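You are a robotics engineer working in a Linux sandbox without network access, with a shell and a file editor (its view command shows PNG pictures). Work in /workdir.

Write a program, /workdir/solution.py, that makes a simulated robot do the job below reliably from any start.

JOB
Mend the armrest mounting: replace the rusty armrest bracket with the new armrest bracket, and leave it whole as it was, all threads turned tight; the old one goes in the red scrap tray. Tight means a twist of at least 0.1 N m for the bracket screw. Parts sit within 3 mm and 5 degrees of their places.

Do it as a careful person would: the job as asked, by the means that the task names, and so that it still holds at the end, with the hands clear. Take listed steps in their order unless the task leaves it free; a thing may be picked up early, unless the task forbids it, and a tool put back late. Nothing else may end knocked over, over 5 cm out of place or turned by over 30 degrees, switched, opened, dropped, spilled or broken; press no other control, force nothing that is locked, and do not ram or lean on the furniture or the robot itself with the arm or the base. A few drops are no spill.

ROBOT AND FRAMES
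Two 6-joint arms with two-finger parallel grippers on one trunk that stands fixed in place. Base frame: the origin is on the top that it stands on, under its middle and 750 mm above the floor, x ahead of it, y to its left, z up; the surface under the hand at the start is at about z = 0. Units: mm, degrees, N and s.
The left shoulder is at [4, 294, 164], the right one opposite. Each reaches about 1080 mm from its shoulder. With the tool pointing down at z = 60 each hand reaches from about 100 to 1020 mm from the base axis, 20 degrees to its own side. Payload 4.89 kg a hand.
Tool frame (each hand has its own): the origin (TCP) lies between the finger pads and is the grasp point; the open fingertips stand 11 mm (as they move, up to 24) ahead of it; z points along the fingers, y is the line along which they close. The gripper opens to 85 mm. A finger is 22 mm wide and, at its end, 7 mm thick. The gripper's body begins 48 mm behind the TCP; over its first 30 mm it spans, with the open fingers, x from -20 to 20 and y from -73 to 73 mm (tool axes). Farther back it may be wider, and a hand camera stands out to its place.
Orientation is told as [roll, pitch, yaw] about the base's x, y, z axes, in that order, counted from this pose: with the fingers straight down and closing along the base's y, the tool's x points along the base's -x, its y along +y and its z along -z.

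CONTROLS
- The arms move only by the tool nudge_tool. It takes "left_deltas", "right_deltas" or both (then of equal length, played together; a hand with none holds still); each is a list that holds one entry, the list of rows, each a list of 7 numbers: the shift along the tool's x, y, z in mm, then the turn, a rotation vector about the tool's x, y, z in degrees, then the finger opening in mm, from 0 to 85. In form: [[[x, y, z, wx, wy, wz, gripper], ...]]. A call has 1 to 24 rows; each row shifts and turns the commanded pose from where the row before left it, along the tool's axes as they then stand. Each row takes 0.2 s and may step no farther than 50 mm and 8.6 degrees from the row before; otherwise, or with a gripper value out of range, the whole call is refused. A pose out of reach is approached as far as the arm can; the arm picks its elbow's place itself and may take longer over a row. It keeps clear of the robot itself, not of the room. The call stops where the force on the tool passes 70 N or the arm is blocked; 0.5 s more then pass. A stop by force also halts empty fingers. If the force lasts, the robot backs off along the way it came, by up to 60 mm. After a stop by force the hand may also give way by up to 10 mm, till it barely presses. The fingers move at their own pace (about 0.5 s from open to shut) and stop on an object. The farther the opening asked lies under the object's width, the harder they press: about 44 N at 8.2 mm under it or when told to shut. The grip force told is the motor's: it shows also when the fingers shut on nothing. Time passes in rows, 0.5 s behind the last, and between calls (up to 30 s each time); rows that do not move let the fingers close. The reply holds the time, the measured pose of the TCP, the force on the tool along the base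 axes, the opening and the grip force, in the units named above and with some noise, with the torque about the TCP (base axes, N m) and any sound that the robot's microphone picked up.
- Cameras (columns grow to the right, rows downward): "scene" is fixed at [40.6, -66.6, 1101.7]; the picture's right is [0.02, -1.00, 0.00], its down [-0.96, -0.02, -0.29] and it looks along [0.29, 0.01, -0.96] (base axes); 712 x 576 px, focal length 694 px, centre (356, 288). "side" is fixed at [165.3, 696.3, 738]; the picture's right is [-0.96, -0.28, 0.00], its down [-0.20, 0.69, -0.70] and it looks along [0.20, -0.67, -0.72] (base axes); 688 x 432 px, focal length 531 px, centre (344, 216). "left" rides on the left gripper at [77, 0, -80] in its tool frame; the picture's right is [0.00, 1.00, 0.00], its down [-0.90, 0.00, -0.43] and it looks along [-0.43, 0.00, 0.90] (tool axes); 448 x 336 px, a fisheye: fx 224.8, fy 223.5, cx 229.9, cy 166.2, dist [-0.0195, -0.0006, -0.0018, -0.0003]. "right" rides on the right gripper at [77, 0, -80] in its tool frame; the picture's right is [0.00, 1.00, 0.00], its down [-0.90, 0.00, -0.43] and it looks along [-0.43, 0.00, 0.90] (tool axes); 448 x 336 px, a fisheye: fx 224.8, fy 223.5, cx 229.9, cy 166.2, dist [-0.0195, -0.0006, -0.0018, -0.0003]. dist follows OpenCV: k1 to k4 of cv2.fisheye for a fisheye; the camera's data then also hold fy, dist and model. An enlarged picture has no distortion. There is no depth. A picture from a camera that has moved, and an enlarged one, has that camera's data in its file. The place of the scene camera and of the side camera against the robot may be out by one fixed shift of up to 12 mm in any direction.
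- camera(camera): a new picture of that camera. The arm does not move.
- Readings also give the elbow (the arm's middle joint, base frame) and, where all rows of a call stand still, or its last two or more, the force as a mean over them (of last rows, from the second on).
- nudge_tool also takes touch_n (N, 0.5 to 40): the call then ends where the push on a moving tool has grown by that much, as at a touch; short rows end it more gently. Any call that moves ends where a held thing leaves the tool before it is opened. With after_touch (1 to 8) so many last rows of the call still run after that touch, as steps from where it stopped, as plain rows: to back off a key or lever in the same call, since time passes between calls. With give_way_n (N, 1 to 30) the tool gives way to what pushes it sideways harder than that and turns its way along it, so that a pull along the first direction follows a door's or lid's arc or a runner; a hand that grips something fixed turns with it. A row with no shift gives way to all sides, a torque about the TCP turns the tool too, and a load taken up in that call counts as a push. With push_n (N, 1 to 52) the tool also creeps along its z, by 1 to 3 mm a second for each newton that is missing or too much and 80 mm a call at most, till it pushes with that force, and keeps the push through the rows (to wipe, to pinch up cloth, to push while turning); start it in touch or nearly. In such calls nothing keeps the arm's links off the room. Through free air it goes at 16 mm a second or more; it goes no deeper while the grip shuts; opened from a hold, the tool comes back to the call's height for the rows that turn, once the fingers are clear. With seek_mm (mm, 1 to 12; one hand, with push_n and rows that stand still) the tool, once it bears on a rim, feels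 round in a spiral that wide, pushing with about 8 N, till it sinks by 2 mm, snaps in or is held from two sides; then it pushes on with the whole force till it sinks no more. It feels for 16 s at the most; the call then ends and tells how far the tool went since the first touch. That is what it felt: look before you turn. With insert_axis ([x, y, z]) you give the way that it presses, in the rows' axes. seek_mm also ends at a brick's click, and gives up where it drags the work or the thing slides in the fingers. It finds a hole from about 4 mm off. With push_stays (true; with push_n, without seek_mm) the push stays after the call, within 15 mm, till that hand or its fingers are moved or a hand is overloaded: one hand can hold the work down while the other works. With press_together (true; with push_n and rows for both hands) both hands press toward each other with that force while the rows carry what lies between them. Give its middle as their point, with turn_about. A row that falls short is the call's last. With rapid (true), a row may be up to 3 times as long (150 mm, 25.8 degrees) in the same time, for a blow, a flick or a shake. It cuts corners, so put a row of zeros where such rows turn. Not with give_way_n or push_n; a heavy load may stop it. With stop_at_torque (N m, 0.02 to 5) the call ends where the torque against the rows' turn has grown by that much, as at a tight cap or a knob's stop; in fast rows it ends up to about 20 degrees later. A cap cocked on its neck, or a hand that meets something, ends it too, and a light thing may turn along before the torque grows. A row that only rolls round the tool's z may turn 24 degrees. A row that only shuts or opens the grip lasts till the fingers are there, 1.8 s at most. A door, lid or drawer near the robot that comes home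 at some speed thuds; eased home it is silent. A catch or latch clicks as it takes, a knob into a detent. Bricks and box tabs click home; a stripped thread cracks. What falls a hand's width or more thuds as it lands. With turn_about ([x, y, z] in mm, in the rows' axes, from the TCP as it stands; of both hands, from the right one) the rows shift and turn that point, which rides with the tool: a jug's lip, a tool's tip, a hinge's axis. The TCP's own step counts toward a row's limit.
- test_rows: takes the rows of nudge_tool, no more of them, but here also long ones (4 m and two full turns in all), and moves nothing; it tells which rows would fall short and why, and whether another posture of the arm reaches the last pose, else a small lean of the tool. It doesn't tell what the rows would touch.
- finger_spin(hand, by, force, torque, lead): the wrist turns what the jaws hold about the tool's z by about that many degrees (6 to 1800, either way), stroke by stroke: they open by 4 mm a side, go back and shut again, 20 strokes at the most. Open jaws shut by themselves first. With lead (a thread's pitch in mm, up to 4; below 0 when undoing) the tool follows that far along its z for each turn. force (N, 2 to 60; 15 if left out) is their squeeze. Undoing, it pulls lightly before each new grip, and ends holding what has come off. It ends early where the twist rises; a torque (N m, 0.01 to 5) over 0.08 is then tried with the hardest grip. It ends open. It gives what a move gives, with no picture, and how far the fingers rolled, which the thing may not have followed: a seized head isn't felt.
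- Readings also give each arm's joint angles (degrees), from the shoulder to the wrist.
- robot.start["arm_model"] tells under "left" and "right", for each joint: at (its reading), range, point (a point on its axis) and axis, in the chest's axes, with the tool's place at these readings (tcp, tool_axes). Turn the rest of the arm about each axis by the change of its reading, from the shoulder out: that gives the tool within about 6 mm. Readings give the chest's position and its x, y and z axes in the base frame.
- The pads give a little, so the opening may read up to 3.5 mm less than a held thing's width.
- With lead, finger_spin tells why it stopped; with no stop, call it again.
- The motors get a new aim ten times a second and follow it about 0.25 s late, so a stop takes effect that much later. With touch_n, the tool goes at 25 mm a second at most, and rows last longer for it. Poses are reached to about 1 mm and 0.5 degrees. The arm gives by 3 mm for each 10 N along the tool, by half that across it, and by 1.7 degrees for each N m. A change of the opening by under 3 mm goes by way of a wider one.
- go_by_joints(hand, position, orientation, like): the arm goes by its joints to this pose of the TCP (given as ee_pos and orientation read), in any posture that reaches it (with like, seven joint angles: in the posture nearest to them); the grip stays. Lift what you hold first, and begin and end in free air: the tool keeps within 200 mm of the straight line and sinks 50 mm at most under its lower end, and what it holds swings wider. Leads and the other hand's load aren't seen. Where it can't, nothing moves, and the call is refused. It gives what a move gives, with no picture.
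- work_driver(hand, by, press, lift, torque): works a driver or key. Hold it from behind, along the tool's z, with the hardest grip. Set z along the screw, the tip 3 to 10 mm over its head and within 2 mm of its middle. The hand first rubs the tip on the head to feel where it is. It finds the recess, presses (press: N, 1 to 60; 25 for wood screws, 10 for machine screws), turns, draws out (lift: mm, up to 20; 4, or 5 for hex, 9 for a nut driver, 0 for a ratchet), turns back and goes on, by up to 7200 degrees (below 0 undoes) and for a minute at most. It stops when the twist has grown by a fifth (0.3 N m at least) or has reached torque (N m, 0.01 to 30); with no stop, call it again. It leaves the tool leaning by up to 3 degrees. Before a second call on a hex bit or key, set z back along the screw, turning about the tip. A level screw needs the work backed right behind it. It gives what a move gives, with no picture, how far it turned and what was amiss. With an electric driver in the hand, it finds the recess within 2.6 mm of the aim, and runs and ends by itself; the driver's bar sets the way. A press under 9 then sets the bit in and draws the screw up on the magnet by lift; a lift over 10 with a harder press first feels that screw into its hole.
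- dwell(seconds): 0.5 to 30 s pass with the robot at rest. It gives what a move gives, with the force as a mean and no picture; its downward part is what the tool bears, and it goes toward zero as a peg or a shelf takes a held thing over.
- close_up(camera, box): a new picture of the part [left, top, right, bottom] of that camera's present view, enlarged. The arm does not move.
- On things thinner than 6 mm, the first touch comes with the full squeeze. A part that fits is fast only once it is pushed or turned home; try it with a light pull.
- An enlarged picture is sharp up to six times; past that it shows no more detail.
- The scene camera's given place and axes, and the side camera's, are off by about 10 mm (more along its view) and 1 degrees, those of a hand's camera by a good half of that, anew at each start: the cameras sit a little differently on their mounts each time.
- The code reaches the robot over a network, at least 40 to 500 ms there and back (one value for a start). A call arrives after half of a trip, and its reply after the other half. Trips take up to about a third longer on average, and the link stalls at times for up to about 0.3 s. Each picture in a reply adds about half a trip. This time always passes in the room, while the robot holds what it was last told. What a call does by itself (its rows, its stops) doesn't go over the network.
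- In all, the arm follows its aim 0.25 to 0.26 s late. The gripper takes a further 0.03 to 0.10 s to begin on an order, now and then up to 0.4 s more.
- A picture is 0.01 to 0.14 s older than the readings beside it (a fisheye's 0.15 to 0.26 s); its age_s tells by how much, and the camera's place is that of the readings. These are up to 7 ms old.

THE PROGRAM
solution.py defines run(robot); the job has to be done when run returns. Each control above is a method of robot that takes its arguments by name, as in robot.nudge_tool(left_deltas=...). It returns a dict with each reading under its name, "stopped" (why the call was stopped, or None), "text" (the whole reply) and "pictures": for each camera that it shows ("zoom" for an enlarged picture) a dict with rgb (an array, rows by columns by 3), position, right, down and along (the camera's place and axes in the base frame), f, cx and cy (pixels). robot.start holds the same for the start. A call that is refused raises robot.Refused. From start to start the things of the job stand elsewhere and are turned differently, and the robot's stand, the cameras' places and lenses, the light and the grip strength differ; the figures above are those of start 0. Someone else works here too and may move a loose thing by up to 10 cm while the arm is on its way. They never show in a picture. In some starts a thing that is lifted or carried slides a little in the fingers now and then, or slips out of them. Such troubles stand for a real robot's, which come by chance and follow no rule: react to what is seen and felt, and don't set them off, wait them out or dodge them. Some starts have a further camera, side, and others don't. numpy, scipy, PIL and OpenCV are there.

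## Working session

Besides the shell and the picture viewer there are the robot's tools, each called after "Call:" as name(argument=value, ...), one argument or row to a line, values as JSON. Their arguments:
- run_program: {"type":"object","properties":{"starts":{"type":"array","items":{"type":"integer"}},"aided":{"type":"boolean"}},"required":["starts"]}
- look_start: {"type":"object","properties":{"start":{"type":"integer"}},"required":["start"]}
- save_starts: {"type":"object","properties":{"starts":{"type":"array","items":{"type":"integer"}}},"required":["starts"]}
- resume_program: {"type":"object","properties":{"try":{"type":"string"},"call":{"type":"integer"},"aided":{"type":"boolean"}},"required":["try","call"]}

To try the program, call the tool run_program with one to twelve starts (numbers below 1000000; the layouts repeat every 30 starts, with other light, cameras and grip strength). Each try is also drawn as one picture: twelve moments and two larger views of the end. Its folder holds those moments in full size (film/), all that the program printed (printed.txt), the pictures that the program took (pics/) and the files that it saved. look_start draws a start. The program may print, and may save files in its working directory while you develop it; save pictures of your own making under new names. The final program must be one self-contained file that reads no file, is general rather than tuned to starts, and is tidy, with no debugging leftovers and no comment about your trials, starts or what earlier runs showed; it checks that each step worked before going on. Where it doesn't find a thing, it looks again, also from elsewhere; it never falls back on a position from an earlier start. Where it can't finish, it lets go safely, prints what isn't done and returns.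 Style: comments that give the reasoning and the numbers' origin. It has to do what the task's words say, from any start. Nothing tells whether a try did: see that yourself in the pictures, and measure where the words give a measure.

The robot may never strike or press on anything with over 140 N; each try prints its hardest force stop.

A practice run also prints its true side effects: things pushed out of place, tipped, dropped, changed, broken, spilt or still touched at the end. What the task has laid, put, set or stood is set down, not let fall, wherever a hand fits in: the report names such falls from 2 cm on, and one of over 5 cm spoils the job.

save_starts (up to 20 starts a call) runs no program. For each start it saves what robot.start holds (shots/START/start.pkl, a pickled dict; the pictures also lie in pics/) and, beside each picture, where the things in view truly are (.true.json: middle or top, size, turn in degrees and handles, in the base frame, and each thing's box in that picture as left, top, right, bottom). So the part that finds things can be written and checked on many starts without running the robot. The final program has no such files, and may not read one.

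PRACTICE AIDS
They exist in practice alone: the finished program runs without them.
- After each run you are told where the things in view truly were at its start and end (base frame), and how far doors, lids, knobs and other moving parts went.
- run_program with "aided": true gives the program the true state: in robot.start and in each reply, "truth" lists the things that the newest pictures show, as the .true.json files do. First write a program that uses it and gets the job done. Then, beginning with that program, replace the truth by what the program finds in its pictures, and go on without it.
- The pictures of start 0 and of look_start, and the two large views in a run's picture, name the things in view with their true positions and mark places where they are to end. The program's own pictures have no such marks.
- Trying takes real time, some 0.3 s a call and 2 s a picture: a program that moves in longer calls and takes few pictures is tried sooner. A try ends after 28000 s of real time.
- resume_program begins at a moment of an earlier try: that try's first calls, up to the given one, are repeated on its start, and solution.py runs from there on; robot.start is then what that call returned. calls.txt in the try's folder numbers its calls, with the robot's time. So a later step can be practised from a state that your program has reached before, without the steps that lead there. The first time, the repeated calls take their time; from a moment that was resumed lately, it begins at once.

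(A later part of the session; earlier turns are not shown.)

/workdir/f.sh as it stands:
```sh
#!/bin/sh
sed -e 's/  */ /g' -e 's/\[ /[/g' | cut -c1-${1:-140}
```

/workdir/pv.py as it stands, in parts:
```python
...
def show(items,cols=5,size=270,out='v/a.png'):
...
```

Call:
run_program(
  starts=[30,31,32,33,34,35,36,37],
  aided=true,
)

```text
start 30: the program ran to its end; ended at 801 s after 441 calls; force stops 0; side effects: none; picture: runs/040_start30/film.png
truly, at the start (base frame, mm): armrest bracket middle [304.0, 89.0, 37.0], turned -105.0 degrees; armrest bracket middle [405.0, -430.0, 79.0], turned 90.0 degrees; screw cover middle [405.0, -95.0, 84.0], turned -90.0 degrees; screw cover middle [405.0, -405.0, 84.0], turned -90.0 degrees; rusty armrest bracket middle [405.0, -70.0, 79.0], turned -90.0 degrees; scrap top [243.0, 255.0, 4.0], turned -90.0 degrees; seat leaflet middle [628.0, 211.0, 133.0], turned -91.0 degrees; typist seat middle [405.0, -250.0, 43.0], turned -90.0 degrees; screw block middle [465.0, 90.0, 6.0], turned -90.0 degrees; bracket rest middle [304.0, 89.0, 14.0], turned -105.0 degrees
truly, at the end (base frame, mm): armrest bracket middle [405.0, -69.0, 79.0], turned -90.0 degrees; armrest bracket middle [405.0, -428.0, 79.0], turned 90.0 degrees; screw cover middle [405.0, -93.0, 84.0], turned -90.0 degrees; screw cover middle [405.0, -403.0, 84.0], turned -90.0 degrees; rusty armrest bracket middle [243.0, 247.0, 21.0], turned -90.0 degrees; scrap top [243.0, 255.0, 4.0], turned -90.0 degrees; typist seat middle [405.0, -248.0, 43.0], turned -90.0 degrees; screw block middle [465.0, 95.0, 6.0], turned -90.0 degrees; bracket rest middle [304.0, 89.0, 14.0], turned -105.0 degrees; seat leaflet middle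 [628.0, 211.0, 133.0], turned -91.0 degrees
truly, parts that move: way bar (green end pushed in: it drives in; red: o slides from -5 (shut) to 5 (open) mm: -5 at the start, -5 to 5 on the way, 5 at the end; electric cross screwdriver shaft turns from 0 (shut) to 360 (open) degrees: 0 at the start, 0 to 15965.8 on the way, 7473.6 at the end

start 31: the program ran to its end; ended at 739 s after 427 calls; force stops 0; side effects: none; picture: runs/040_start31/film.png
truly, at the start (base frame, mm): armrest bracket middle [264.0, 203.0, 37.0], turned -116.0 degrees; armrest bracket middle [405.0, -330.0, 79.0], turned 90.0 degrees; screw cover middle [405.0, 5.0, 84.0], turned -90.0 degrees; screw cover middle [405.0, -305.0, 84.0], turned -90.0 degrees; rusty armrest bracket middle [405.0, 30.0, 79.0], turned -90.0 degrees; scrap top [333.0, 404.0, 4.0], turned -90.0 degrees; seat leaflet middle [601.0, 339.0, 133.0], turned -92.0 degrees; screw block middle [465.0, 190.0, 6.0], turned -90.0 degrees; cross screwdriver middle [423.0, 536.0, 101.0], turned -1.0 degrees; typist seat middle [405.0, -150.0, 43.0], turned -90.0 degrees; electric cross screwdriver middle [339.0, 538.0, 159.0], turned -1.0 degrees; way bar (green end pushed in: it drives in; red: o middle [339.0, 543.0, 108.0], slid to -5.0 (shut -5.0, open 5.0); red scrap tray middle [333.0, 404.0, 13.0], turned -90.0 degrees; tool block middle [382.0, 536.0, 35.0], turned -1.0 degrees; electric cross screwdriver shaft middle [339.0, 537.0, 55.0], turned to 0.0 degrees (shut 0.0, open 360.0); bracket rest middle [264.0, 203.0, 14.0], turned -116.0 degrees
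truly, at the end (base frame, mm): armrest bracket middle [406.0, 31.0, 79.0], turned -90.0 degrees; armrest bracket middle [405.0, -329.0, 79.0], turned 90.0 degrees; screw cover middle [406.0, 6.0, 84.0], turned -90.0 degrees; screw cover middle [405.0, -304.0, 84.0], turned -90.0 degrees; rusty armrest bracket middle [335.0, 397.0, 21.0], turned -91.0 degrees; scrap top [333.0, 404.0, 4.0], turned -90.0 degrees; typist seat middle [405.0, -149.0, 43.0], turned -90.0 degrees; screw block middle [465.0, 190.0, 6.0], turned -90.0 degrees; bracket rest middle [264.0, 203.0, 14.0], turned -116.0 degrees; seat leaflet middle [601.0, 339.0, 133.0], turned -92.0 degrees
truly, parts that move: way bar (green end pushed in: it drives in; red: o slides from -5 (shut) to 5 (open) mm: -5 at the start, -5 to 5 on the way, 5 at the end; electric cross screwdriver shaft turns from 0 (shut) to 360 (open) degrees: 0 at the start, 0 to 15660.9 on the way, 8469.3 at the end

start 32: the program ran to its end; ended at 724 s after 444 calls; force stops 0; side effects: none; picture: runs/040_start32/film.png
truly, at the start (base frame, mm): armrest bracket middle [219.0, 197.0, 37.0], turned -54.0 degrees; armrest bracket middle [405.0, -330.0, 79.0], turned 90.0 degrees; screw cover middle [405.0, 5.0, 84.0], turned -90.0 degrees; screw cover middle [405.0, -305.0, 84.0], turned -90.0 degrees; rusty armrest bracket middle [405.0, 30.0, 79.0], turned -90.0 degrees; scrap top [353.0, 395.0, 4.0], turned -92.0 degrees; seat leaflet middle [622.0, 325.0, 133.0], turned -91.0 degrees; typist seat middle [405.0, -150.0, 43.0], turned -90.0 degrees; screw block middle [465.0, 190.0, 6.0], turned -90.0 degrees; cross screwdriver middle [361.0, 528.0, 101.0], turned -7.0 degrees; red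 scrap tray middle [353.0, 395.0, 13.0], turned -92.0 degrees; electric cross screwdriver middle [278.0, 539.0, 159.0], turned -7.0 degrees; way bar (green end pushed in: it drives in; red: o middle [278.0, 544.0, 108.0], slid to -5.0 (shut -5.0, open 5.0); tool block middle [320.0, 533.0, 35.0], turned -7.0 degrees; bracket rest middle [219.0, 197.0, 14.0], turned -54.0 degrees; electric cross screwdriver shaft middle [278.0, 538.0, 55.0], turned to 0.0 degrees (shut 0.0, open 360.0)
truly, at the end (base frame, mm): armrest bracket middle [405.0, 30.0, 79.0], turned -90.0 degrees; armrest bracket middle [405.0, -330.0, 79.0], turned 90.0 degrees; screw cover middle [405.0, 5.0, 84.0], turned -90.0 degrees; screw cover middle [405.0, -305.0, 84.0], turned -90.0 degrees; rusty armrest bracket middle [353.0, 385.0, 21.0], turned -92.0 degrees; scrap top [353.0, 395.0, 4.0], turned -92.0 degrees; typist seat middle [405.0, -150.0, 43.0], turned -90.0 degrees; screw block middle [465.0, 188.0, 6.0], turned -90.0 degrees; bracket rest middle [219.0, 197.0, 14.0], turned -54.0 degrees; seat leaflet middle [622.0, 325.0, 133.0], turned -91.0 degrees
truly, parts that move: way bar (green end pushed in: it drives in; red: o slides from -5 (shut) to 5 (open) mm: -5 at the start, -5 to 5 on the way, 5 at the end; electric cross screwdriver shaft turns from 0 (shut) to 360 (open) degrees: 0 at the start, 0 to 15201.6 on the way, 7756.3 at the end

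start 33: the program ran to its end; ended at 669 s after 444 calls; force stops 0; side effects: none; picture: runs/040_start33/film.png
truly, at the start (base frame, mm): armrest bracket middle [239.0, 85.0, 37.0], turned -63.0 degrees; armrest bracket middle [355.0, -430.0, 79.0], turned 90.0 degrees; screw cover middle [355.0, -95.0, 84.0], turned -90.0 degrees; screw cover middle [355.0, -405.0, 84.0], turned -90.0 degrees; rusty armrest bracket middle [355.0, -70.0, 79.0], turned -90.0 degrees; scrap top [248.0, 299.0, 4.0], turned -94.0 degrees; seat leaflet middle [563.0, 254.0, 133.0], turned -85.0 degrees; screw block middle [415.0, 90.0, 6.0], turned -90.0 degrees; typist seat middle [355.0, -250.0, 43.0], turned -90.0 degrees
truly, at the end (base frame, mm): armrest bracket middle [354.0, -69.0, 79.0], turned -90.0 degrees; armrest bracket middle [356.0, -429.0, 79.0], turned 90.0 degrees; screw cover middle [354.0, -94.0, 84.0], turned -90.0 degrees; screw cover middle [356.0, -404.0, 84.0], turned -90.0 degrees; rusty armrest bracket middle [260.0, 289.0, 21.0], turned -94.0 degrees; scrap top [248.0, 299.0, 4.0], turned -94.0 degrees; typist seat middle [355.0, -249.0, 43.0], turned -90.0 degrees; screw block middle [415.0, 92.0, 6.0], turned -90.0 degrees; bracket rest middle [239.0, 85.0, 14.0], turned -63.0 degrees; seat leaflet middle [563.0, 254.0, 133.0], turned -85.0 degrees
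truly, parts that move: way bar (green end pushed in: it drives in; red: o slides from -5 (shut) to 5 (open) mm: -5 at the start, -5 to 5 on the way, 5 at the end; electric cross screwdriver shaft turns from 0 (shut) to 360 (open) degrees: 0 at the start, -0.1 to 14949.3 on the way, 6609.9 at the end

start 34: the program ran to its end; ended at 542 s after 365 calls; force stops 0; side effects: none; picture: runs/040_start34/film.png
truly, at the start (base frame, mm): armrest bracket middle [323.0, 178.0, 37.0], turned -82.0 degrees; armrest bracket middle [405.0, -330.0, 79.0], turned 90.0 degrees; screw cover middle [405.0, 5.0, 84.0], turned -90.0 degrees; screw cover middle [405.0, -305.0, 84.0], turned -90.0 degrees; rusty armrest bracket middle [405.0, 30.0, 79.0], turned -90.0 degrees; scrap top [349.0, 358.0, 4.0], turned -85.0 degrees; seat leaflet middle [606.0, 354.0, 133.0], turned -89.0 degrees; typist seat middle [405.0, -150.0, 43.0], turned -90.0 degrees; screw block middle [465.0, 190.0, 6.0], turned -90.0 degrees; cross screwdriver middle [422.0, 529.0, 101.0], turned -11.0 degrees; bracket rest middle [323.0, 178.0, 14.0], turned -82.0 degrees; electric cross screwdriver middle [340.0, 546.0, 159.0], turned -11.0 degrees; red scrap tray middle [349.0, 358.0, 13.0], turned -85.0 degrees
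truly, at the end (base frame, mm): armrest bracket middle [323.0, 178.0, 37.0], turned -82.0 degrees; armrest bracket middle [405.0, -330.0, 79.0], turned 90.0 degrees; bracket screw middle [489.0, 213.0, 4.0], turned -152.0 degrees; bracket screw middle [405.0, 5.0, 78.0], turned -14.0 degrees; bracket screw middle [471.0, 5.0, 78.0], turned -168.0 degrees; screw cover middle [446.0, -106.0, 79.0], turned -90.0 degrees; screw cover middle [405.0, -305.0, 84.0], turned -90.0 degrees; rusty armrest bracket middle [405.0, 30.0, 79.0], turned -90.0 degrees; scrap top [349.0, 358.0, 4.0], turned -85.0 degrees; seat leaflet middle [624.0, 353.0, 133.0], turned -86.0 degrees; screw block middle [462.0, 191.0, 6.0], turned -90.0 degrees; bracket rest middle [323.0, 178.0, 14.0], turned -82.0 degrees; red scrap tray middle [349.0, 358.0, 13.0], turned -85.0 degrees; cross screwdriver middle [422.0, 528.0, 101.0], turned -11.0 degrees; electric cross screwdriver middle [341.0, 543.0, 159.0], turned -11.0 degrees; way bar (green end pushed in: it drives in; red: o middle [342.0, 549.0, 109.0], slid to -5.0 (shut -5.0, open 5.0)
truly, parts that move: way bar (green end pushed in: it drives in; red: o slides from -5 (shut) to 5 (open) mm: -5 at the start, -5 to -5 on the way, -5 at the end; electric cross screwdriver shaft turns from 0 (shut) to 360 (open) degrees: 0 at the start, 0 to 14707.7 on the way, 14707.7 at the end
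trouble: stopped in row 15 (left hand): the held thing left the tool; the commanded pose is now the measured one   [t 216, call 135]
trouble: the hand has not got to where it was sent   [t 302, call 195]
trouble: the fingers met something on the way to the screw   [t 383, call 253]
trouble: the fingers met something on the way to the screw   [t 468, call 310]
trouble: the fingers met something on the way to the screw   [t 538, call 362]
stopped: the fingers met something on the way to the screw   [t 540, call 364]
not done: screw 1 taken out; screw 2 taken out; screw 3 taken out; the rusty bracket in the tray; the new bracket on the pins; screw 3 put in; screw 2 put in; screw 1 put

start 35: the program ran to its end; ended at 740 s after 429 calls; force stops 0; side effects: none; picture: runs/040_start35/film.png
truly, at the start (base frame, mm): armrest bracket middle [238.0, 49.0, 37.0], turned -89.0 degrees; armrest bracket middle [405.0, -430.0, 79.0], turned 90.0 degrees; screw cover middle [405.0, -95.0, 84.0], turned -90.0 degrees; screw cover middle [405.0, -405.0, 84.0], turned -90.0 degrees; rusty armrest bracket middle [405.0, -70.0, 79.0], turned -90.0 degrees; scrap top [359.0, 265.0, 4.0], turned -77.0 degrees; seat leaflet middle [620.0, 207.0, 133.0], turned -88.0 degrees; screw block middle [465.0, 90.0, 6.0], turned -90.0 degrees; typist seat middle [405.0, -250.0, 43.0], turned -90.0 degrees; red scrap tray middle [359.0, 265.0, 13.0], turned -77.0 degrees; bracket rest middle [238.0, 49.0, 14.0], turned -89.0 degrees; cross screwdriver middle [327.0, 424.0, 101.0], turned -2.0 degrees
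truly, at the end (base frame, mm): armrest bracket middle [406.0, -70.0, 79.0], turned -90.0 degrees; armrest bracket middle [405.0, -430.0, 79.0], turned 90.0 degrees; screw cover middle [405.0, -95.0, 84.0], turned -90.0 degrees; screw cover middle [405.0, -405.0, 84.0], turned -90.0 degrees; rusty armrest bracket middle [360.0, 257.0, 21.0], turned -77.0 degrees; scrap top [359.0, 265.0, 4.0], turned -77.0 degrees; typist seat middle [405.0, -250.0, 43.0], turned -90.0 degrees; screw block middle [465.0, 89.0, 6.0], turned -90.0 degrees; bracket rest middle [239.0, 49.0, 14.0], turned -89.0 degrees; seat leaflet middle [620.0, 207.0, 133.0], turned -88.0 degrees
truly, parts that move: way bar (green end pushed in: it drives in; red: o slides from -5 (shut) to 5 (open) mm: -5 at the start, -5 to 5 on the way, 5 at the end; electric cross screwdriver shaft turns from 0 (shut) to 360 (open) degrees: 0 at the start, 0 to 15669.2 on the way, 8175.2 at the end

start 36: the program ran to its end; ended at 434 s after 281 calls; force stops 0; side effects: none; picture: runs/040_start36/film.png
truly, at the start (base frame, mm): armrest bracket middle [231.0, 154.0, 37.0], turned -103.0 degrees; armrest bracket middle [405.0, -380.0, 79.0], turned 90.0 degrees; screw cover middle [405.0, -45.0, 84.0], turned -90.0 degrees; screw cover middle [405.0, -355.0, 84.0], turned -90.0 degrees; rusty armrest bracket middle [405.0, -20.0, 79.0], turned -90.0 degrees; scrap top [329.0, 334.0, 4.0], turned -96.0 degrees; seat leaflet middle [619.0, 329.0, 133.0], turned -91.0 degrees; screw block middle [465.0, 140.0, 6.0], turned -90.0 degrees; typist seat middle [405.0, -200.0, 43.0], turned -90.0 degrees; red scrap tray middle [329.0, 334.0, 13.0], turned -96.0 degrees; bracket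 rest middle [231.0, 154.0, 14.0], turned -103.0 degrees; cross screwdriver middle [322.0, 487.0, 101.0], turned -1.0 degrees
truly, at the end (base frame, mm): armrest bracket middle [231.0, 154.0, 37.0], turned -103.0 degrees; armrest bracket middle [405.0, -380.0, 79.0], turned 90.0 degrees; bracket screw middle [339.0, -45.0, 72.0], turned -19.0 degrees; bracket screw middle [405.0, -45.0, 72.0], turned -5.0 degrees; bracket screw middle [471.0, -44.0, 78.0], turned -48.0 degrees; screw cover middle [446.0, -155.0, 79.0], turned -90.0 degrees; screw cover middle [405.0, -355.0, 84.0], turned -90.0 degrees; rusty armrest bracket middle [405.0, -20.0, 79.0], turned -90.0 degrees; scrap top [329.0, 334.0, 4.0], turned -96.0 degrees; electric cross screwdriver middle [240.0, 489.0, 159.0], turned -2.0 degrees; cross screwdriver middle [322.0, 486.0, 101.0], turned -2.0 degrees; way bar (green end pushed in: it drives in; red: o middle [239.0, 494.0, 109.0], slid to -5.0 (shut -5.0, open 5.0); electric cross screwdriver shaft middle [238.0, 489.0, 55.0], turned to 14147.4 degrees (shut 0.0, open 360.0); tool block middle [280.0, 488.0, 35.0], turned -2.0 degrees; red scrap tray middle [329.0, 334.0, 13.0], turned -96.0 degrees; seat leaflet middle [619.0, 329.0, 133.0], turned -91.0 degrees
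truly, parts that move: way bar (green end pushed in: it drives in; red: o slides from -5 (shut) to 5 (open) mm: -5 at the start, -5 to -5 on the way, -5 at the end; electric cross screwdriver shaft turns from 0 (shut) to 360 (open) degrees: 0 at the start, -0.1 to 14147.5 on the way, 14147.4 at the end
trouble: the fingers shut to 6 mm, not on the screw   [t 234, call 148]
trouble: stopped in row 5 (left hand): the held thing left the tool; the commanded pose is now the measured one   [t 261, call 166]
stopped: a screw is lost   [t 429, call 280]
not done: screw 1 taken out; screw 2 taken out; screw 3 taken out; the rusty bracket in the tray; the new bracket on the pins; screw 3 put in; screw 2 put in; screw 1 put

start 37: the program ran to its end; ended at 59 s after 51 calls; force stops 0; side effects: none; picture: runs/040_start37/film.png
truly, at the start (base frame, mm): armrest bracket middle [271.0, 208.0, 37.0], turned -105.0 degrees; armrest bracket middle [405.0, -330.0, 79.0], turned 90.0 degrees; screw cover middle [405.0, 5.0, 84.0], turned -90.0 degrees; screw cover middle [405.0, -305.0, 84.0], turned -90.0 degrees; rusty armrest bracket middle [405.0, 30.0, 79.0], turned -90.0 degrees; scrap top [345.0, 410.0, 4.0], turned -90.0 degrees; seat leaflet middle [602.0, 339.0, 133.0], turned -89.0 degrees; screw block middle [465.0, 190.0, 6.0], turned -90.0 degrees; typist seat middle [405.0, -150.0, 43.0], turned -90.0 degrees; cross screwdriver middle [427.0, 553.0, 101.0], turned 3.0 degrees; electric cross screwdriver middle [343.0, 551.0, 159.0], turned 3.0 degrees; red scrap tray middle [345.0, 410.0, 13.0], turned -90.0 degrees; bracket rest middle [271.0, 208.0, 14.0], turned -105.0 degrees; way bar (green end pushed in: it drives in; red: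 o middle [343.0, 555.0, 108.0], slid to -5.0 (shut -5.0, open 5.0)
truly, at the end (base frame, mm): armrest bracket middle [271.0, 208.0, 37.0], turned -105.0 degrees; armrest bracket middle [405.0, -330.0, 79.0], turned 90.0 degrees; screw cover middle [405.0, 5.0, 84.0], turned -90.0 degrees; screw cover middle [405.0, -305.0, 84.0], turned -90.0 degrees; rusty armrest bracket middle [405.0, 30.0, 79.0], turned -90.0 degrees; scrap top [345.0, 410.0, 4.0], turned -90.0 degrees; typist seat middle [405.0, -150.0, 43.0], turned -90.0 degrees
truly, parts that move: way bar (green end pushed in: it drives in; red: o slides from -5 (shut) to 5 (open) mm: -5 at the start, -5 to -5 on the way, -5 at the end; electric cross screwdriver shaft turns from 0 (shut) to 360 (open) degrees: 0 at the start, 0 to 0 on the way, 0 at the end
stopped: the screw block was not found within reach   [t 55, call 50]
not done: the things found; the cover taken off; screw 1 undone; screw 2 undone; screw 3 undone; the driver put back; screw 1 taken out; screw 2 taken out; screw 3 taken
```

```bash
cd /workdir; echo 37; cat runs/040_start37/dev.txt | ./f.sh 160; echo 34; sed -n '/screw 3 undone/,$p' runs/040_start34/dev.txt | ./f.sh 150 | head -70; cat pv.py
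```

```text
37
 p002 BLOCK NONE [373.5 186.9 12. ] -108.0 [0.3, 0.3] [1.0] err [-91.5 -3.1 0. ] tilt 0/0
 p003 BLOCK NONE [219.7 426.8 12. ] -90.0 [0.5, 0.5] [1.0] err [-245.3 236.8 0. ] tilt 0/0
 p004 BLOCK NONE [219.7 410. 12. ] -90.0 [0.38, 0.39] [1.0] err [-245.3 220. 0. ] tilt 0/0
 p006 BLOCK NONE [385.7 199.1 12. ] -90.0 [0.19, 0.31] [1.0] 
 p007 BLOCK NONE [203.3 -43.2 12. ] -90.0 [0.32, 0.32] [1.0] 
 p008 BLOCK NONE [203.3 -66.4 12. ] -90.0 [0.21, 0.34] [1.0] 
 p010 BLOCK NONE [478. 434.8 12. ] -90.0 [0.5, 0.5] [1.0] 
 p011 BLOCK NONE [478. 434.7 12. ] -90.0 [0.49, 0.49] [1.0] 
 p012 BLOCK NONE [475.9 412.3 12. ] -90.0 [0.37, 0.52] [1.0] 
 p014 BLOCK NONE [493.2 205. 12. ] -90.0 [0.36, 0.41] [1.0] err [28.2 15. 0. ] tilt 0/0
 p015 BLOCK NONE [493.2 203. 12. ] -90.0 [0.35, 0.38] [1.0] err [28.2 13. 0. ] tilt 0/0
 p016 BLOCK NONE [621.8 -35.4 12. ] -90.0 [0.22, 0.27] [1.0] err [156.8 -225.4 0. ] tilt 0/0
 p018 BLOCK NONE [-39. -96. 12.] -90.0 [0.31, 0.39] [1.0] 
 p019 BLOCK NONE [209.1 -65.3 12. ] -90.0 [0.29, 0.39] [1.0] 
 p020 BLOCK NONE [-36.1 -98.8 12. ] -96.0 [0.17, 0.39] [1.0] 
 p022 BLOCK NONE [466. 428.5 12. ] -90.0 [0.35, 0.45] [1.0] 
 p023 BLOCK NONE [466. 447.6 12. ] -90.0 [0.32, 0.47] [1.0] 
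 p024 BLOCK NONE [491.6 212.3 12. ] -90.0 [0.36, 0.38] [1.0] 
 p026 BLOCK NONE [623.9 -62.6 12. ] -90.0 [0.25, 0.3] [1.0] 
 p027 BLOCK NONE [623.9 -99.5 12. ] -90.0 [0.19, 0.35] [1.0] 
 p028 BLOCK NONE [623.9 -155.5 12. ] -90.0 [0.21, 0.36] [1.0] 
 p030 BLOCK NONE [208.6 -26. 12. ] -90.0 [0.38, 0.42] [1.0] 
 p031 BLOCK NONE [208.6 -24.4 12. ] -90.0 [0.31, 0.36] [1.0] 
 p032 BLOCK NONE [208.6 -37.2 12. ] -90.0 [0.33, 0.39] [1.0] 
stopped: the screw block was not found within reach [t 55, call 50]
not done: the things found; the cover taken off; screw 1 undone; screw 2 undone; screw 3 undone; the driver put back; screw 1 taken out; screw 2 taken out; scre
34
done: screw 3 undone [t 168, call 108]
 p030 STAND OK [341. 544.5 70. ] -10.9 [0.98, 0.98] [1.0] err [0.2 0.6 0. ] tilt 0/0
 p031 DRIVER OK [341.7 544.6 303.6] -10.6 [0.97, 0.97] [1.0] err [0.8 0.2 0.6] tilt None/0
 touch t 192.8 [341.4, 543.6, 210.1] [-0.1, -0.9, -11.0] F [0.0, -0.3, -2.4] T [-0.02, 0.06, -0.01] gap 42.0 
 release: off [0.4 -0.3 0.7 0.1 0.1 -0.2]
done: the driver put back [t 196, call 124]
 p032 RUSTY OK [405.1 5.8 75. ] -0.0 [0.88, 0.88] [1.0, 1.0] err [0.1 0.8 0. ] tilt 0/0
 p033 SCREW OK [339.6 5.9 85.4] 0.2 [0.9, 0.94] [1.0] err [1. 0.9 -0.1] tilt 0/3
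 grip t 209.7 [340.3, 5.6, 104.3] [-0.3, 0.0, -0.1] F [0.9, -3.3, -0.3] T [-0.1, 0.0, 0.01] gap 10.4 
 > heard: thud t 216.2
 STOP t 216.2 [495.3, 225.1, 131.1] [-0.1, 0.2, 0.3] F [0.4, 0.7, 0.6] T [-0.01, -0.01, -0.01] gap 5.6 e commanded pose is now the measured one
trouble: stopped in row 15 (left hand): the held thing left the tool; the commanded pose is now the measured one [t 216, call 135]
 p035 SCREW NONE [555.4 385.8 15.5] -0.0 [0.34, 0.58] [0.9] 
 p036 SCREW NONE [538.5 217.9 15.5] -0.0 [0.19, 0.37] [0.7] err [49.5 4.9 4. ] tilt 74/0
 p037 SCREW OK [377.9 193. 9.1] -173.6 [0.31, 0.64] [1.0] 
 p038 SCREW NONE [370.6 192.2 14.9] -0.0 [0.11, 0.57] [1.0] 
 p039 SCREW OK [423.8 139.9 14.7] -169.9 [0.26, 0.61] [1.0] 
 p040 SCREW OK [425.2 139.6 3.7] -166.7 [0.32, 0.63] [0.7] 
 p041 SCREW NONE [417.9 137.9 10.5] -0.0 [0.2, 0.52] [1.0] 
 p042 SCREW OK [330. 156.3 11.1] -0.6 [0.05, 0.62] [0.9] 
 p043 SCREW OK [325. 154. 16.6] -0.5 [0.22, 0.67] [1.0] 
 p044 SCREW NONE [325.3 153.5 16.6] -0.0 [0.02, 0.6] [0.6] 
 p045 SCREW NONE [337.6 206.8 15.5] -0.0 [0.27, 0.37] [0.9] 
 p047 SCREW NONE [540.2 225.8 15.5] -0.0 [0.15, 0.51] [0.8] err [51.2 12.8 4. ] tilt 74/0
 p048 SCREW NONE [370.8 -11.6 15.5] -0.0 [0.42, 0.62] [0.3] err [-34.2 -16.6 -70. ] tilt 0/0
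 p049 SCREW NONE [448.9 -11.4 15.5] -0.0 [0.34, 0.63] [0.2] err [-22.1 -16.4 -70. ] tilt 0/0
 p050 SCREW NONE [324.7 157. 15.5] -0.0 [0.47, 0.5] [0.5] 
 p052 SCREW OK [275.4 184.8 10.2] -79.8 [0.25, 0.66] [1.0] 
 p053 SCREW NONE [276.7 177.6 15.9] -0.0 [0.29, 0.53] [1.0] 
 p054 SCREW NONE [236.3 158.6 15.5] -0.0 [0.09, 0.46] [0.3] 
 p055 SCREW NONE [248.5 115. 15.5] -0.0 [0.25, 0.39] [0.6] 
 p056 SCREW NONE [349.2 231. 15.5] -0.0 [0.25, 0.55] [0.9] 
 p058 SCREW NONE [560.1 365.8 15.5] -0.0 [0.18, 0.48] [0.6] 
 p059 SCREW NONE [540.8 207.1 15.5] -0.0 [0.14, 0.36] [0.6] err [51.8 -5.9 4. ] tilt 74/0
 p060 SCREW NONE [539.9 509. 15.5] -0.0 [0.29, 0.52] [0.8] 
 p061 SCREW NONE [567.1 587.7 15.5] -0.0 [0.15, 0.33] [0.4] 
 p062 SCREW NONE [612.6 607.2 15.5] -0.0 [0.38, 0.43] [0.7] 
 p063 SCREW OK [488.4 220.9 14. ] 0.6 [0.64, 0.74] [0.7] err [-1.8 5.5 3.1] tilt 74/22
 p064 SCREW OK [479.2 219.9 -9.2] 0.2 [0.45, 0.69] [0.9] err [-2.5 6.9 -14.8] tilt 74/77
 p065 SCREW OK [478. 225.1 -13.9] -0.1 [0.1, 0.67] [0.4] err [-10.9 12. -25.4] tilt 74/1
trouble: the hand has not got to where it was sent [t 302, call 195]
 p067 SCREW NONE [571.5 384. 15.5] -0.0 [0.33, 0.57] [0.7] 
 p068 SCREW NONE [559. 215.4 15.5] -0.0 [0.13, 0.6] [0.6] err [70. 2.4 4. ] tilt 74/0
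 p069 SCREW NONE [371.7 186.2 15.5] -0.0 [0.25, 0.6] [0.9] 
 p070 SCREW OK [422.4 153.8 81.6] -169.4 [0.46, 0.68] [0.8] err [-73.9 -60.6 76.5] tilt 74/82
 p071 SCREW NONE [415.1 152.4 88. ] -0.0 [0.04, 0.59] [0.0] 
 p072 SCREW NONE [337.3 213.7 15.5] -0.0 [0.32, 0.56] [1.0] 
 p073 SCREW NONE [323.6 148.7 15.5] -0.0 [0.0, 0.0] [nan] 
 p075 SCREW NONE [559.8 221.8 15.5] -0.0 [0.16, 0.49] [0.9] err [70.8 8.8 4. ] tilt 74/0
 p076 SCREW NONE [370.5 -11.3 15.5] -0.0 [0.44, 0.66] [0.2] err [-34.5 -16.3 -70. ] tilt 0/0
 p077 SCREW NONE [448.3 -11.4 15.5] -0.0 [0.33, 0.61] [0.2] err [-22.7 -16.4 -70. ] tilt 0/0
 p078 SCREW NONE [290. 152.1 15.5] -0.0 [0.43, 0.52] [0.5] 
 p080 SCREW OK [274.8 170.9 9.9] 97.4 [0.31, 0.65] [1.0] 
 p081 SCREW OK [272.7 184.8 25.5] -71.9 [0.19, 0.62] [1.0] 
 p082 SCREW NONE [274.9 177.9 31.1] -0.0 [0.25, 0.53] [1.0] 
 p083 SCREW NONE [236.4 158. 15.5] -0.0 [0.18, 0.4] [1.0] 
 p084 SCREW OK [337.4 237.6 12.1] -80.1 [0.24, 0.61] [1.0] err [-150.5 17.5 6. ] tilt 74/74
 p085 SCREW NONE [338.5 230.5 17.5] -0.0 [0.41, 0.59] [0.9] 
 p086 SCREW NONE [248.6 115.4 15.5] -0.0 [0.0, 0.31] [nan] 
 p087 SCREW NONE [414.7 189.3 15.5] -0.0 [0.32, 0.55] [0.8] 
 p089 SCREW NONE [576.8 363. 15.5] -0.0 [0.17, 0.49] [0.5] 
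 p090 SCREW NONE [561.1 203.9 15.5] -0.0 [0.11, 0.38] [0.6] err [72.1 -9.1 4. ] tilt 74/0
 p091 SCREW NONE [550.9 506.7 15.5] -0.0 [0.17, 0.48] [0.7] 
 p092 SCREW NONE [568. 581.5 15.5] -0.0 [0.15, 0.35] [0.4] 
 p093 SCREW NONE [621.7 605.4 15.5] -0.0 [0.27, 0.4] [0.4] 
 p094 SCREW OK [487.8 215.7 7.6] -88.4 [0.56, 0.68] [0.9] err [-1. -4.6 2.1] tilt 74/78
 p095 SCREW OK [480.5 217.5 25.1] 0.1 [0.31, 0.62] [1.0] err [-1.1 4.5 20. ] tilt 74/81
 p096 SCREW OK [484.4 216. 12.9] 79.9 [0.17, 0.65] [0.9] err [-3.4 10.1 6.8] tilt 74/74
 touch t 382.9 [485.1, 209.4, 36.2] [0.0, 0.0, 79.9] F [-0.2, 0.1, 0.6] T [0.01, 0.0, 0.01] gap 19.2 
trouble: the fingers met something on the way to the screw [t 383, call 253]
"""pv.py run:n run:n ... : draws logged fits (n with a trailing r: raw)"""
import sys
from dv import *
def show(items,cols=5,size=270,out='v/a.png'):
    ims=[]
    for item in items:
        if ':' in item: r,item=item.split(':'); a,b=r.split('_'); run=f'runs/{a}_start{b}'; LOG=pickle.load(open(run+'/log.pkl','rb'))
        raw=item.endswith('r'); n=int(item.rstrip('r'))
        p=load(f'{run}/p{n:03d}.pkl'); it=[]
        for l in LOG:
            if l['n']==n and not raw:
                for T,nm in l['screens']:
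                    if nm: p.behind(globals()[nm[0]],T)
                it.append((globals()[l['shape']],l['pose'] if l['pose'] is not None else l['guesses'][0]))
        ims.append(draw(p,it,size/max(p.rgb.shape)))
    mont(ims,out,cols,1,items)
if __name__=='__main__': show(sys.argv[1:])
```

```bash
cd /workdir; echo 36; sed -n '/the driver put back/,$p' runs/040_start36/dev.txt | ./f.sh 150 | head -50
```

```text
36
done: the driver put back [t 198, call 124]
 p032 RUSTY OK [405.2 -43.7 75. ] -0.0 [0.91, 0.91] [1.0, 1.0] err [0.2 1.3 0. ] tilt 0/0
 p033 SCREW OK [336. -43.9 85.2] -0.3 [0.35, 0.74] [0.9] err [-2.3 0. 5.8] tilt 0/10
 p034 RUSTY OK [405.2 -44. 75. ] 0.0 [0.87, 0.87] [1.0, 1.0] err [0.2 1. 0. ] tilt 0/0
 p035 SCREW OK [336.5 -42.1 85.4] 0.1 [0.37, 0.73] [1.0] err [-2.9 2.5 5.9] tilt 0/5
 p037 SCREW OK [336.4 -44.3 99.1] -1.8 [0.62, 0.81] [1.0] err [-0.2 0.3 20. ] tilt 0/19
 p038 SCREW OK [344.8 -44.6 117.9] 0.8 [0.38, 0.69] [0.6] err [3.3 1.4 38.9] tilt 0/21
 p039 SCREW OK [328.9 -43.9 97.7] -2.2 [0.2, 0.62] [1.0] err [-2.8 0.8 23.9] tilt 0/76
 grip t 234.2 [328.1, -42.9, 110.4] [-0.1, 0.1, -2.7] F [0.0, 0.2, -0.5] T [0.01, 0.01, 0.03] gap 5.7 
trouble: the fingers shut to 6 mm, not on the screw [t 234, call 148]
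 p041 SCREW OK [336.2 -44.5 97.9] -1.2 [0.62, 0.83] [1.0] err [-0.4 -0. 18.8] tilt 0/19
 p042 SCREW OK [340.3 -44.9 74.2] -1.2 [0.36, 0.62] [0.7] err [-1.1 0.2 -4.9] tilt 0/19
 p043 SCREW OK [338. -44.2 81.8] 0.0 [0.4, 0.78] [1.0] err [-0.6 0.8 2.4] tilt 0/3
 grip t 259.4 [337.9, -44.7, 100.7] [-0.1, -0.2, -0.1] F [0.1, -5.0, 0.8] T [-0.06, 0.02, -0.02] gap 10.6 
 STOP t 261.0 [338.1, -44.5, 110.7] [0.2, -0.2, 0.0] F [-0.1, 0.3, -0.1] T [-0.02, 0.01, -0.05] gap 4.5 e commanded pose is now the measured one
trouble: stopped in row 5 (left hand): the held thing left the tool; the commanded pose is now the measured one [t 261, call 166]
 p045 SCREW OK [336.8 -44.1 98. ] -1.1 [0.61, 0.83] [1.0] err [0.3 0.4 19. ] tilt 0/20
 p046 SCREW NONE [339.3 -44.6 98.5] -0.0 [0.37, 0.6] [0.2] err [0.3 0.4 19. ] tilt 0/0
 p047 SCREW NONE [184.3 111.5 15.5] -0.0 [0.0, 0.0] [nan] 
 p048 SCREW OK [314. 79.9 12.2] 165.0 [0.29, 0.63] [1.0] 
 p049 SCREW OK [315. 81.6 31.6] 163.8 [0.35, 0.6] [1.0] 
 p050 SCREW NONE [307.9 83.7 37.6] -0.0 [0.11, 0.55] [1.0] 
 p051 SCREW NONE [391.6 -42.7 15.5] -0.0 [0.0, 0.0] [nan] err [52.6 2.3 -64. ] tilt 0/0
 p053 SCREW OK [335.8 -43.4 100.3] -1.1 [0.62, 0.86] [1.0] err [-0.7 1. 21.2] tilt 0/20
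 p054 SCREW OK [344.8 -44.2 116.3] -1.0 [0.3, 0.68] [0.6] err [3.4 1.3 37.2] tilt 0/19
 p055 SCREW NONE [342.4 -43.7 116.7] -0.0 [0.2, 0.58] [0.1] err [3.4 1.3 37.2] tilt 0/0
 p056 SCREW NONE [183.7 111.1 15.5] -0.0 [0.48, 0.58] [1.0] 
 p057 SCREW OK [316.6 81.4 8.9] 165.7 [0.24, 0.72] [0.8] 
 p058 SCREW NONE [309.4 83.2 15.3] -0.0 [0.35, 0.51] [1.0] 
 p059 SCREW NONE [439.4 23.6 15.5] -0.0 [0.14, 0.42] [1.0] 
 p060 SCREW NONE [319.3 141.9 15.5] -0.0 [0.23, 0.52] [1.0] 
 p062 SCREW OK [331.7 -29.5 13.7] 0.2 [0.42, 0.66] [0.4] err [-7.4 15.1 -65.8] tilt 0/3
 p063 SCREW NONE [331.6 -29.9 13.7] -0.0 [0.06, 0.48] [0.0] err [-7.4 15.1 -65.8] tilt 0/0
 p064 SCREW NONE [448.1 -23.5 15.5] -0.0 [0.05, 0.54] [0.0] err [-22.9 20.5 -70. ] tilt 0/0
 p065 SCREW NONE [370.2 -23.5 15.5] -0.0 [0.04, 0.44] [0.0] err [31.2 21.5 -64. ] tilt 0/0
 p067 SCREW OK [365.4 -21.3 15.3] 0.1 [0.47, 0.78] [1.0] err [26.5 26.3 -63.7] tilt 0/20
 p068 SCREW NONE [365.5 -18.7 15.8] -0.0 [0.11, 0.49] [0.0] err [-39.5 26.3 -63.7] tilt 0/0
 p069 SCREW NONE [409.5 -15.6 15.5] -0.0 [0.22, 0.44] [0.0] err [4.5 29.4 -64. ] tilt 0/0
 p070 SCREW NONE [142. -255.9 15.5] -0.0 [0.0, 0.0] [nan] 
 p071 SCREW NONE [194.2 -283.2 15.5] -0.0 [0.0, 0.27] [nan] 
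 p073 SCREW OK [331.6 -70.7 -2.3] 179.8 [0.48, 0.85] [0.6] err [-7.8 -24.9 -66.8] tilt 0/173
 p074 SCREW NONE [331.2 -69.9 12.7] -0.0 [0.19, 0.49] [0.1] err [-7.8 -24.9 -66.8] tilt 0/0
 p075 SCREW NONE [548.2 202.1 15.5] -0.0 [0.26, 0.36] [0.2] 
 p076 SCREW NONE [277.3 150.5 15.5] -0.0 [0.07, 0.36] [0.0] 
 p077 SCREW NONE [449.7 -70.9 15.5] -0.0 [0.17, 0.57] [0.0] err [-21.3 -26.9 -70. ] tilt 0/0
 p079 SCREW OK [373.9 -64.8 13.7] -1.7 [0.67, 0.78] [1.0] err [-30.1 -22.2 -65.4] tilt 0/20
 p080 SCREW NONE [374.9 -67.2 14.1] -0.0 [0.23, 0.45] [0.1] err [-30.1 -22.2 -65.4] tilt 0/0
 p081 SCREW OK [308.4 82.5 11.1] 131.9 [0.44, 0.62] [1.0] 
 p082 SCREW NONE [303.5 88. 17. ] -0.0 [0.28, 0.55] [0.8] 
 p083 SCREW NONE [139.6 126.1 15.5] -0.0 [0.0, 0.0] [nan] 
```

```bash
cd /workdir; sed -n '1,/the driver put back/p' runs/040_start36/dev.txt | ./f.sh 150 | tail -42; echo; sed -n '/cover taken/,/screw 3 undone/p' runs/040_start35/dev.txt | ./f.sh 150 | tail -20; python3 -c "from pv import *; show(['040_37:1r','13r','21r','040_34:34r','63','64','94','95','96','040_36:33'],5,330)"
```

```text
 p009 BLOCK OK [462.5 143.4 8.9] -89.8 [0.42, 1.0] [1.0] err [-2.5 3.4 -3.1] tilt 0/0
 p010 BLOCK OK [468.1 144.1 10. ] -89.8 [0.94, 0.94] [1.0] err [3.1 4.1 -2. ] tilt 0/0
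 calib [-1. 1.1 -2.6 0.5 -0.4 0.1] [465.3 140.8 12. ] 0.94
 p012 COVERED OK [406.2 -44.5 75. ] -0.1 [0.81, 0.81] [1.0, 1.0] err [1.2 0.5 0. ] tilt 0/0
 p013 NEW OK [226.4 130. 30.8] -12.9 [0.93, 0.93] [1.0, 1.0] err [1. 0.4 -2.3] tilt 0/0
 p014 TRAY OK [329.9 331.6 25. ] -6.0 [0.95, 0.95] [1.0] err [0.9 -2.4 -0.5] tilt 0/0
 p017 DRIVER OK [238.4 490.9 226. ] -1.2 [0.79, 0.8] [1.0] err [0.4 1.9 0. ] tilt None/0
done: the things found [t 52, call 43]
 p018 COVERED OK [405.7 -43.8 75. ] 0.1 [0.96, 0.96] [1.0, 1.0] err [0.7 1.2 0. ] tilt 0/0
 p019 COVER OK [405.5 -44. 74.3] 0.0 [1.0, 1.0] [1.0] err [0.4 1. -1.2] tilt 0/1
 grip t 66.8 [405.0, -44.3, 103.5] [-0.1, -0.8, 0.1] F [1.4, -4.1, 1.8] T [0.01, 0.03, 0.01] gap 31.5 
 > heard: pop t 68.5
 p020 COVER OK [443. -153.6 82.5] 0.1 [0.94, 0.94] [1.0] err [0. 1.3 -1. ] tilt 0/0
 touch t 76.2 [446.3, -155.2, 98.2] [-0.3, -0.7, 0.1] F [0.6, 0.1, 0.4] T [-0.03, -0.01, -0.05] gap 31.5 
 release: off [0.4 -0.5 -1. 0. -0.5 -0.1]
done: the cover taken off [t 79, call 63]
 p021 DRIVER OK [238.5 491.2 226. ] -0.4 [0.93, 0.93] [1.0] err [0.5 2.2 0. ] tilt None/0
 grip t 90.9 [237.8, 491.3, 207.9] [-0.4, 9.8, -0.2] F [-0.4, 0.0, 0.6] T [0.0, -0.03, -0.01] gap 41.8 
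 p022 DRIVER OK [417.2 39. 453. ] 45.2 [0.91, 0.91] [1.0] err [2.9 4.8 2.1] tilt None/2
 p024 RUSTY OK [405.6 -44.1 75. ] -0.0 [0.87, 0.87] [1.0, 0.7] err [0.6 0.9 0. ] tilt 0/0
 p025 DRIVER OK [339.9 -44.2 312.3] -0.2 [0.85, 0.85] [1.0] err [5.5 1. 2.3] tilt None/0
 touch t 119.9 [340.7, -44.7, 280.9] [0.5, 11.6, -0.1] F [-0.7, 0.3, -2.6] T [-0.01, 0.01, 0.0] gap 41.8 
 push t 124.6 [341.1, -44.8, 281.2] [-0.2, 11.2, -0.1] F [-0.1, -0.1, 8.0] T [-0.08, -0.1, -0.02] gap 41.8 
 push t 129.2 [341.4, -45.2, 281.2] [-0.2, 11.2, -0.2] F [-0.2, -1.0, 8.2] T [-0.16, -0.03, -0.01] gap 41.8 
done: screw 1 undone [t 131, call 88]
 p026 RUSTY OK [405.3 -44.1 75. ] 0.1 [0.93, 0.93] [1.0, 1.0] err [0.3 0.9 0. ] tilt 0/0
 p027 DRIVER OK [405.3 -43.8 311.2] 0.4 [0.79, 0.84] [1.0] err [5.4 1.2 2.2] tilt None/0
 touch t 138.9 [405.1, -43.6, 281.0] [0.3, 11.3, 0.0] F [-0.1, 0.4, -3.9] T [0.0, 0.03, 0.01] gap 41.8 
 push t 143.7 [405.9, -45.0, 281.1] [-0.3, 10.8, -0.2] F [0.9, -1.1, 8.4] T [-0.21, -0.22, -0.04] gap 41.8 
 push t 148.4 [406.0, -44.9, 281.1] [-0.2, 10.8, -0.1] F [0.9, -0.2, 9.4] T [-0.13, -0.11, 0.02] gap 41.8 
done: screw 2 undone [t 150, call 98]
 p028 RUSTY OK [405.3 -44. 75. ] 0.1 [0.91, 0.91] [1.0, 1.0] err [0.3 1. 0. ] tilt 0/0
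 p029 DRIVER OK [472. -43.9 308.8] -0.3 [0.84, 0.94] [1.0] err [1.5 0. 0.8] tilt None/1
 touch t 159.3 [470.9, -45.1, 279.2] [0.5, 9.9, 0.6] F [-0.1, -1.0, -2.9] T [-0.11, -0.1, 0.02] gap 41.8 
 push t 163.9 [470.7, -44.3, 284.8] [0.4, 9.8, 0.6] F [0.6, -0.6, 11.5] T [-0.1, -0.09, -0.04] gap 41.8 
 push t 168.6 [470.3, -44.5, 284.9] [0.5, 9.7, 0.6] F [0.6, -0.2, 8.2] T [-0.01, -0.09, 0.0] gap 41.8 
done: screw 3 undone [t 170, call 108]
 p030 STAND OK [238.7 489.5 70. ] -1.5 [1.0, 1.0] [1.0] err [0.7 0.4 0. ] tilt 0/0
 p031 DRIVER OK [238.8 490.3 302. ] -0.7 [0.98, 0.98] [1.0] err [0.8 0.6 1. ] tilt None/0
 touch t 194.6 [239.6, 489.0, 208.0] [0.4, 10.4, -1.5] F [0.0, -0.2, -2.9] T [-0.06, 0.03, -0.01] gap 41.8 
 release: off [0.8 0.9 0.6 -0.1 0.2 -0. ]
done: the driver put back [t 198, call 124]

 grip t 111.4 [242.1, 427.4, 207.9] [0.0, 10.4, -1.2] F [0.0, 0.0, -0.4] T [-0.03, -0.06, 0.03] gap 41.9 
 p025 DRIVER OK [419.2 39.2 451. ] 44.7 [0.84, 0.84] [1.0] err [5. 3.2 2.1] tilt None/1
 p027 RUSTY OK [406. -95. 75.] 0.1 [0.85, 0.86] [1.0, 0.8] err [0.9 -0. 0. ] tilt 0/0
 p028 DRIVER OK [341.7 -95.2 309.4] 0.3 [0.75, 0.93] [1.0] err [0.3 -0.9 0.5] tilt None/2
 touch t 143.9 [338.3, -93.5, 278.9] [-0.2, 10.2, 0.0] F [-0.7, -0.5, -3.1] T [0.0, 0.06, 0.03] gap 41.9 
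 push t 148.8 [339.8, -93.8, 284.0] [-0.3, 10.4, 0.0] F [-1.2, 1.0, 9.5] T [0.04, 0.24, -0.02] gap 41.9 
 push t 153.7 [339.8, -94.0, 284.0] [-0.2, 10.4, 0.0] F [-2.0, 1.0, 10.3] T [0.1, 0.22, -0.01] gap 41.9 
done: screw 1 undone [t 155, call 91]
 p029 RUSTY OK [405.6 -95.1 75. ] 0.2 [0.93, 0.93] [0.9, 1.0] err [0.6 -0.1 0. ] tilt 0/0
 p030 DRIVER OK [405.9 -95.7 305.4] -0.2 [0.86, 0.93] [1.0] err [1.1 -0.9 1.4] tilt None/1
 touch t 165.2 [404.6, -94.3, 283.5] [-0.1, 9.5, 0.2] F [0.5, -0.7, -3.2] T [0.01, 0.04, 0.0] gap 41.9 
 push t 170.1 [405.1, -94.7, 289.3] [-0.2, 9.6, 0.1] F [-0.5, 0.7, 9.1] T [0.0, 0.05, 0.0] gap 41.9 
 push t 174.9 [405.0, -94.8, 289.2] [-0.2, 9.6, 0.1] F [-0.2, -0.7, 8.4] T [0.04, 0.12, -0.02] gap 41.9 
done: screw 2 undone [t 176, call 101]
 p031 RUSTY OK [406.1 -95.3 75. ] 0.2 [0.96, 0.96] [1.0, 1.0] err [1. -0.3 0. ] tilt 0/0
 p032 DRIVER OK [472.9 -93.9 309.2] 0.4 [0.95, 0.95] [1.0] err [0.9 -0.4 0.2] tilt None/0
 touch t 187.0 [470.0, -94.9, 283.9] [0.0, 9.4, -0.3] F [0.5, 0.2, -3.1] T [0.08, -0.06, -0.01] gap 41.9 
 push t 191.8 [470.3, -94.9, 288.5] [-0.1, 9.4, -0.4] F [-0.3, 1.2, 10.6] T [0.11, 0.06, 0.0] gap 41.9 
 push t 196.7 [470.7, -95.0, 288.5] [-0.1, 9.5, -0.4] F [-1.1, -0.7, 9.5] T [0.15, 0.14, -0.01] gap 41.9 
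done: screw 3 undone [t 198, call 111]
```

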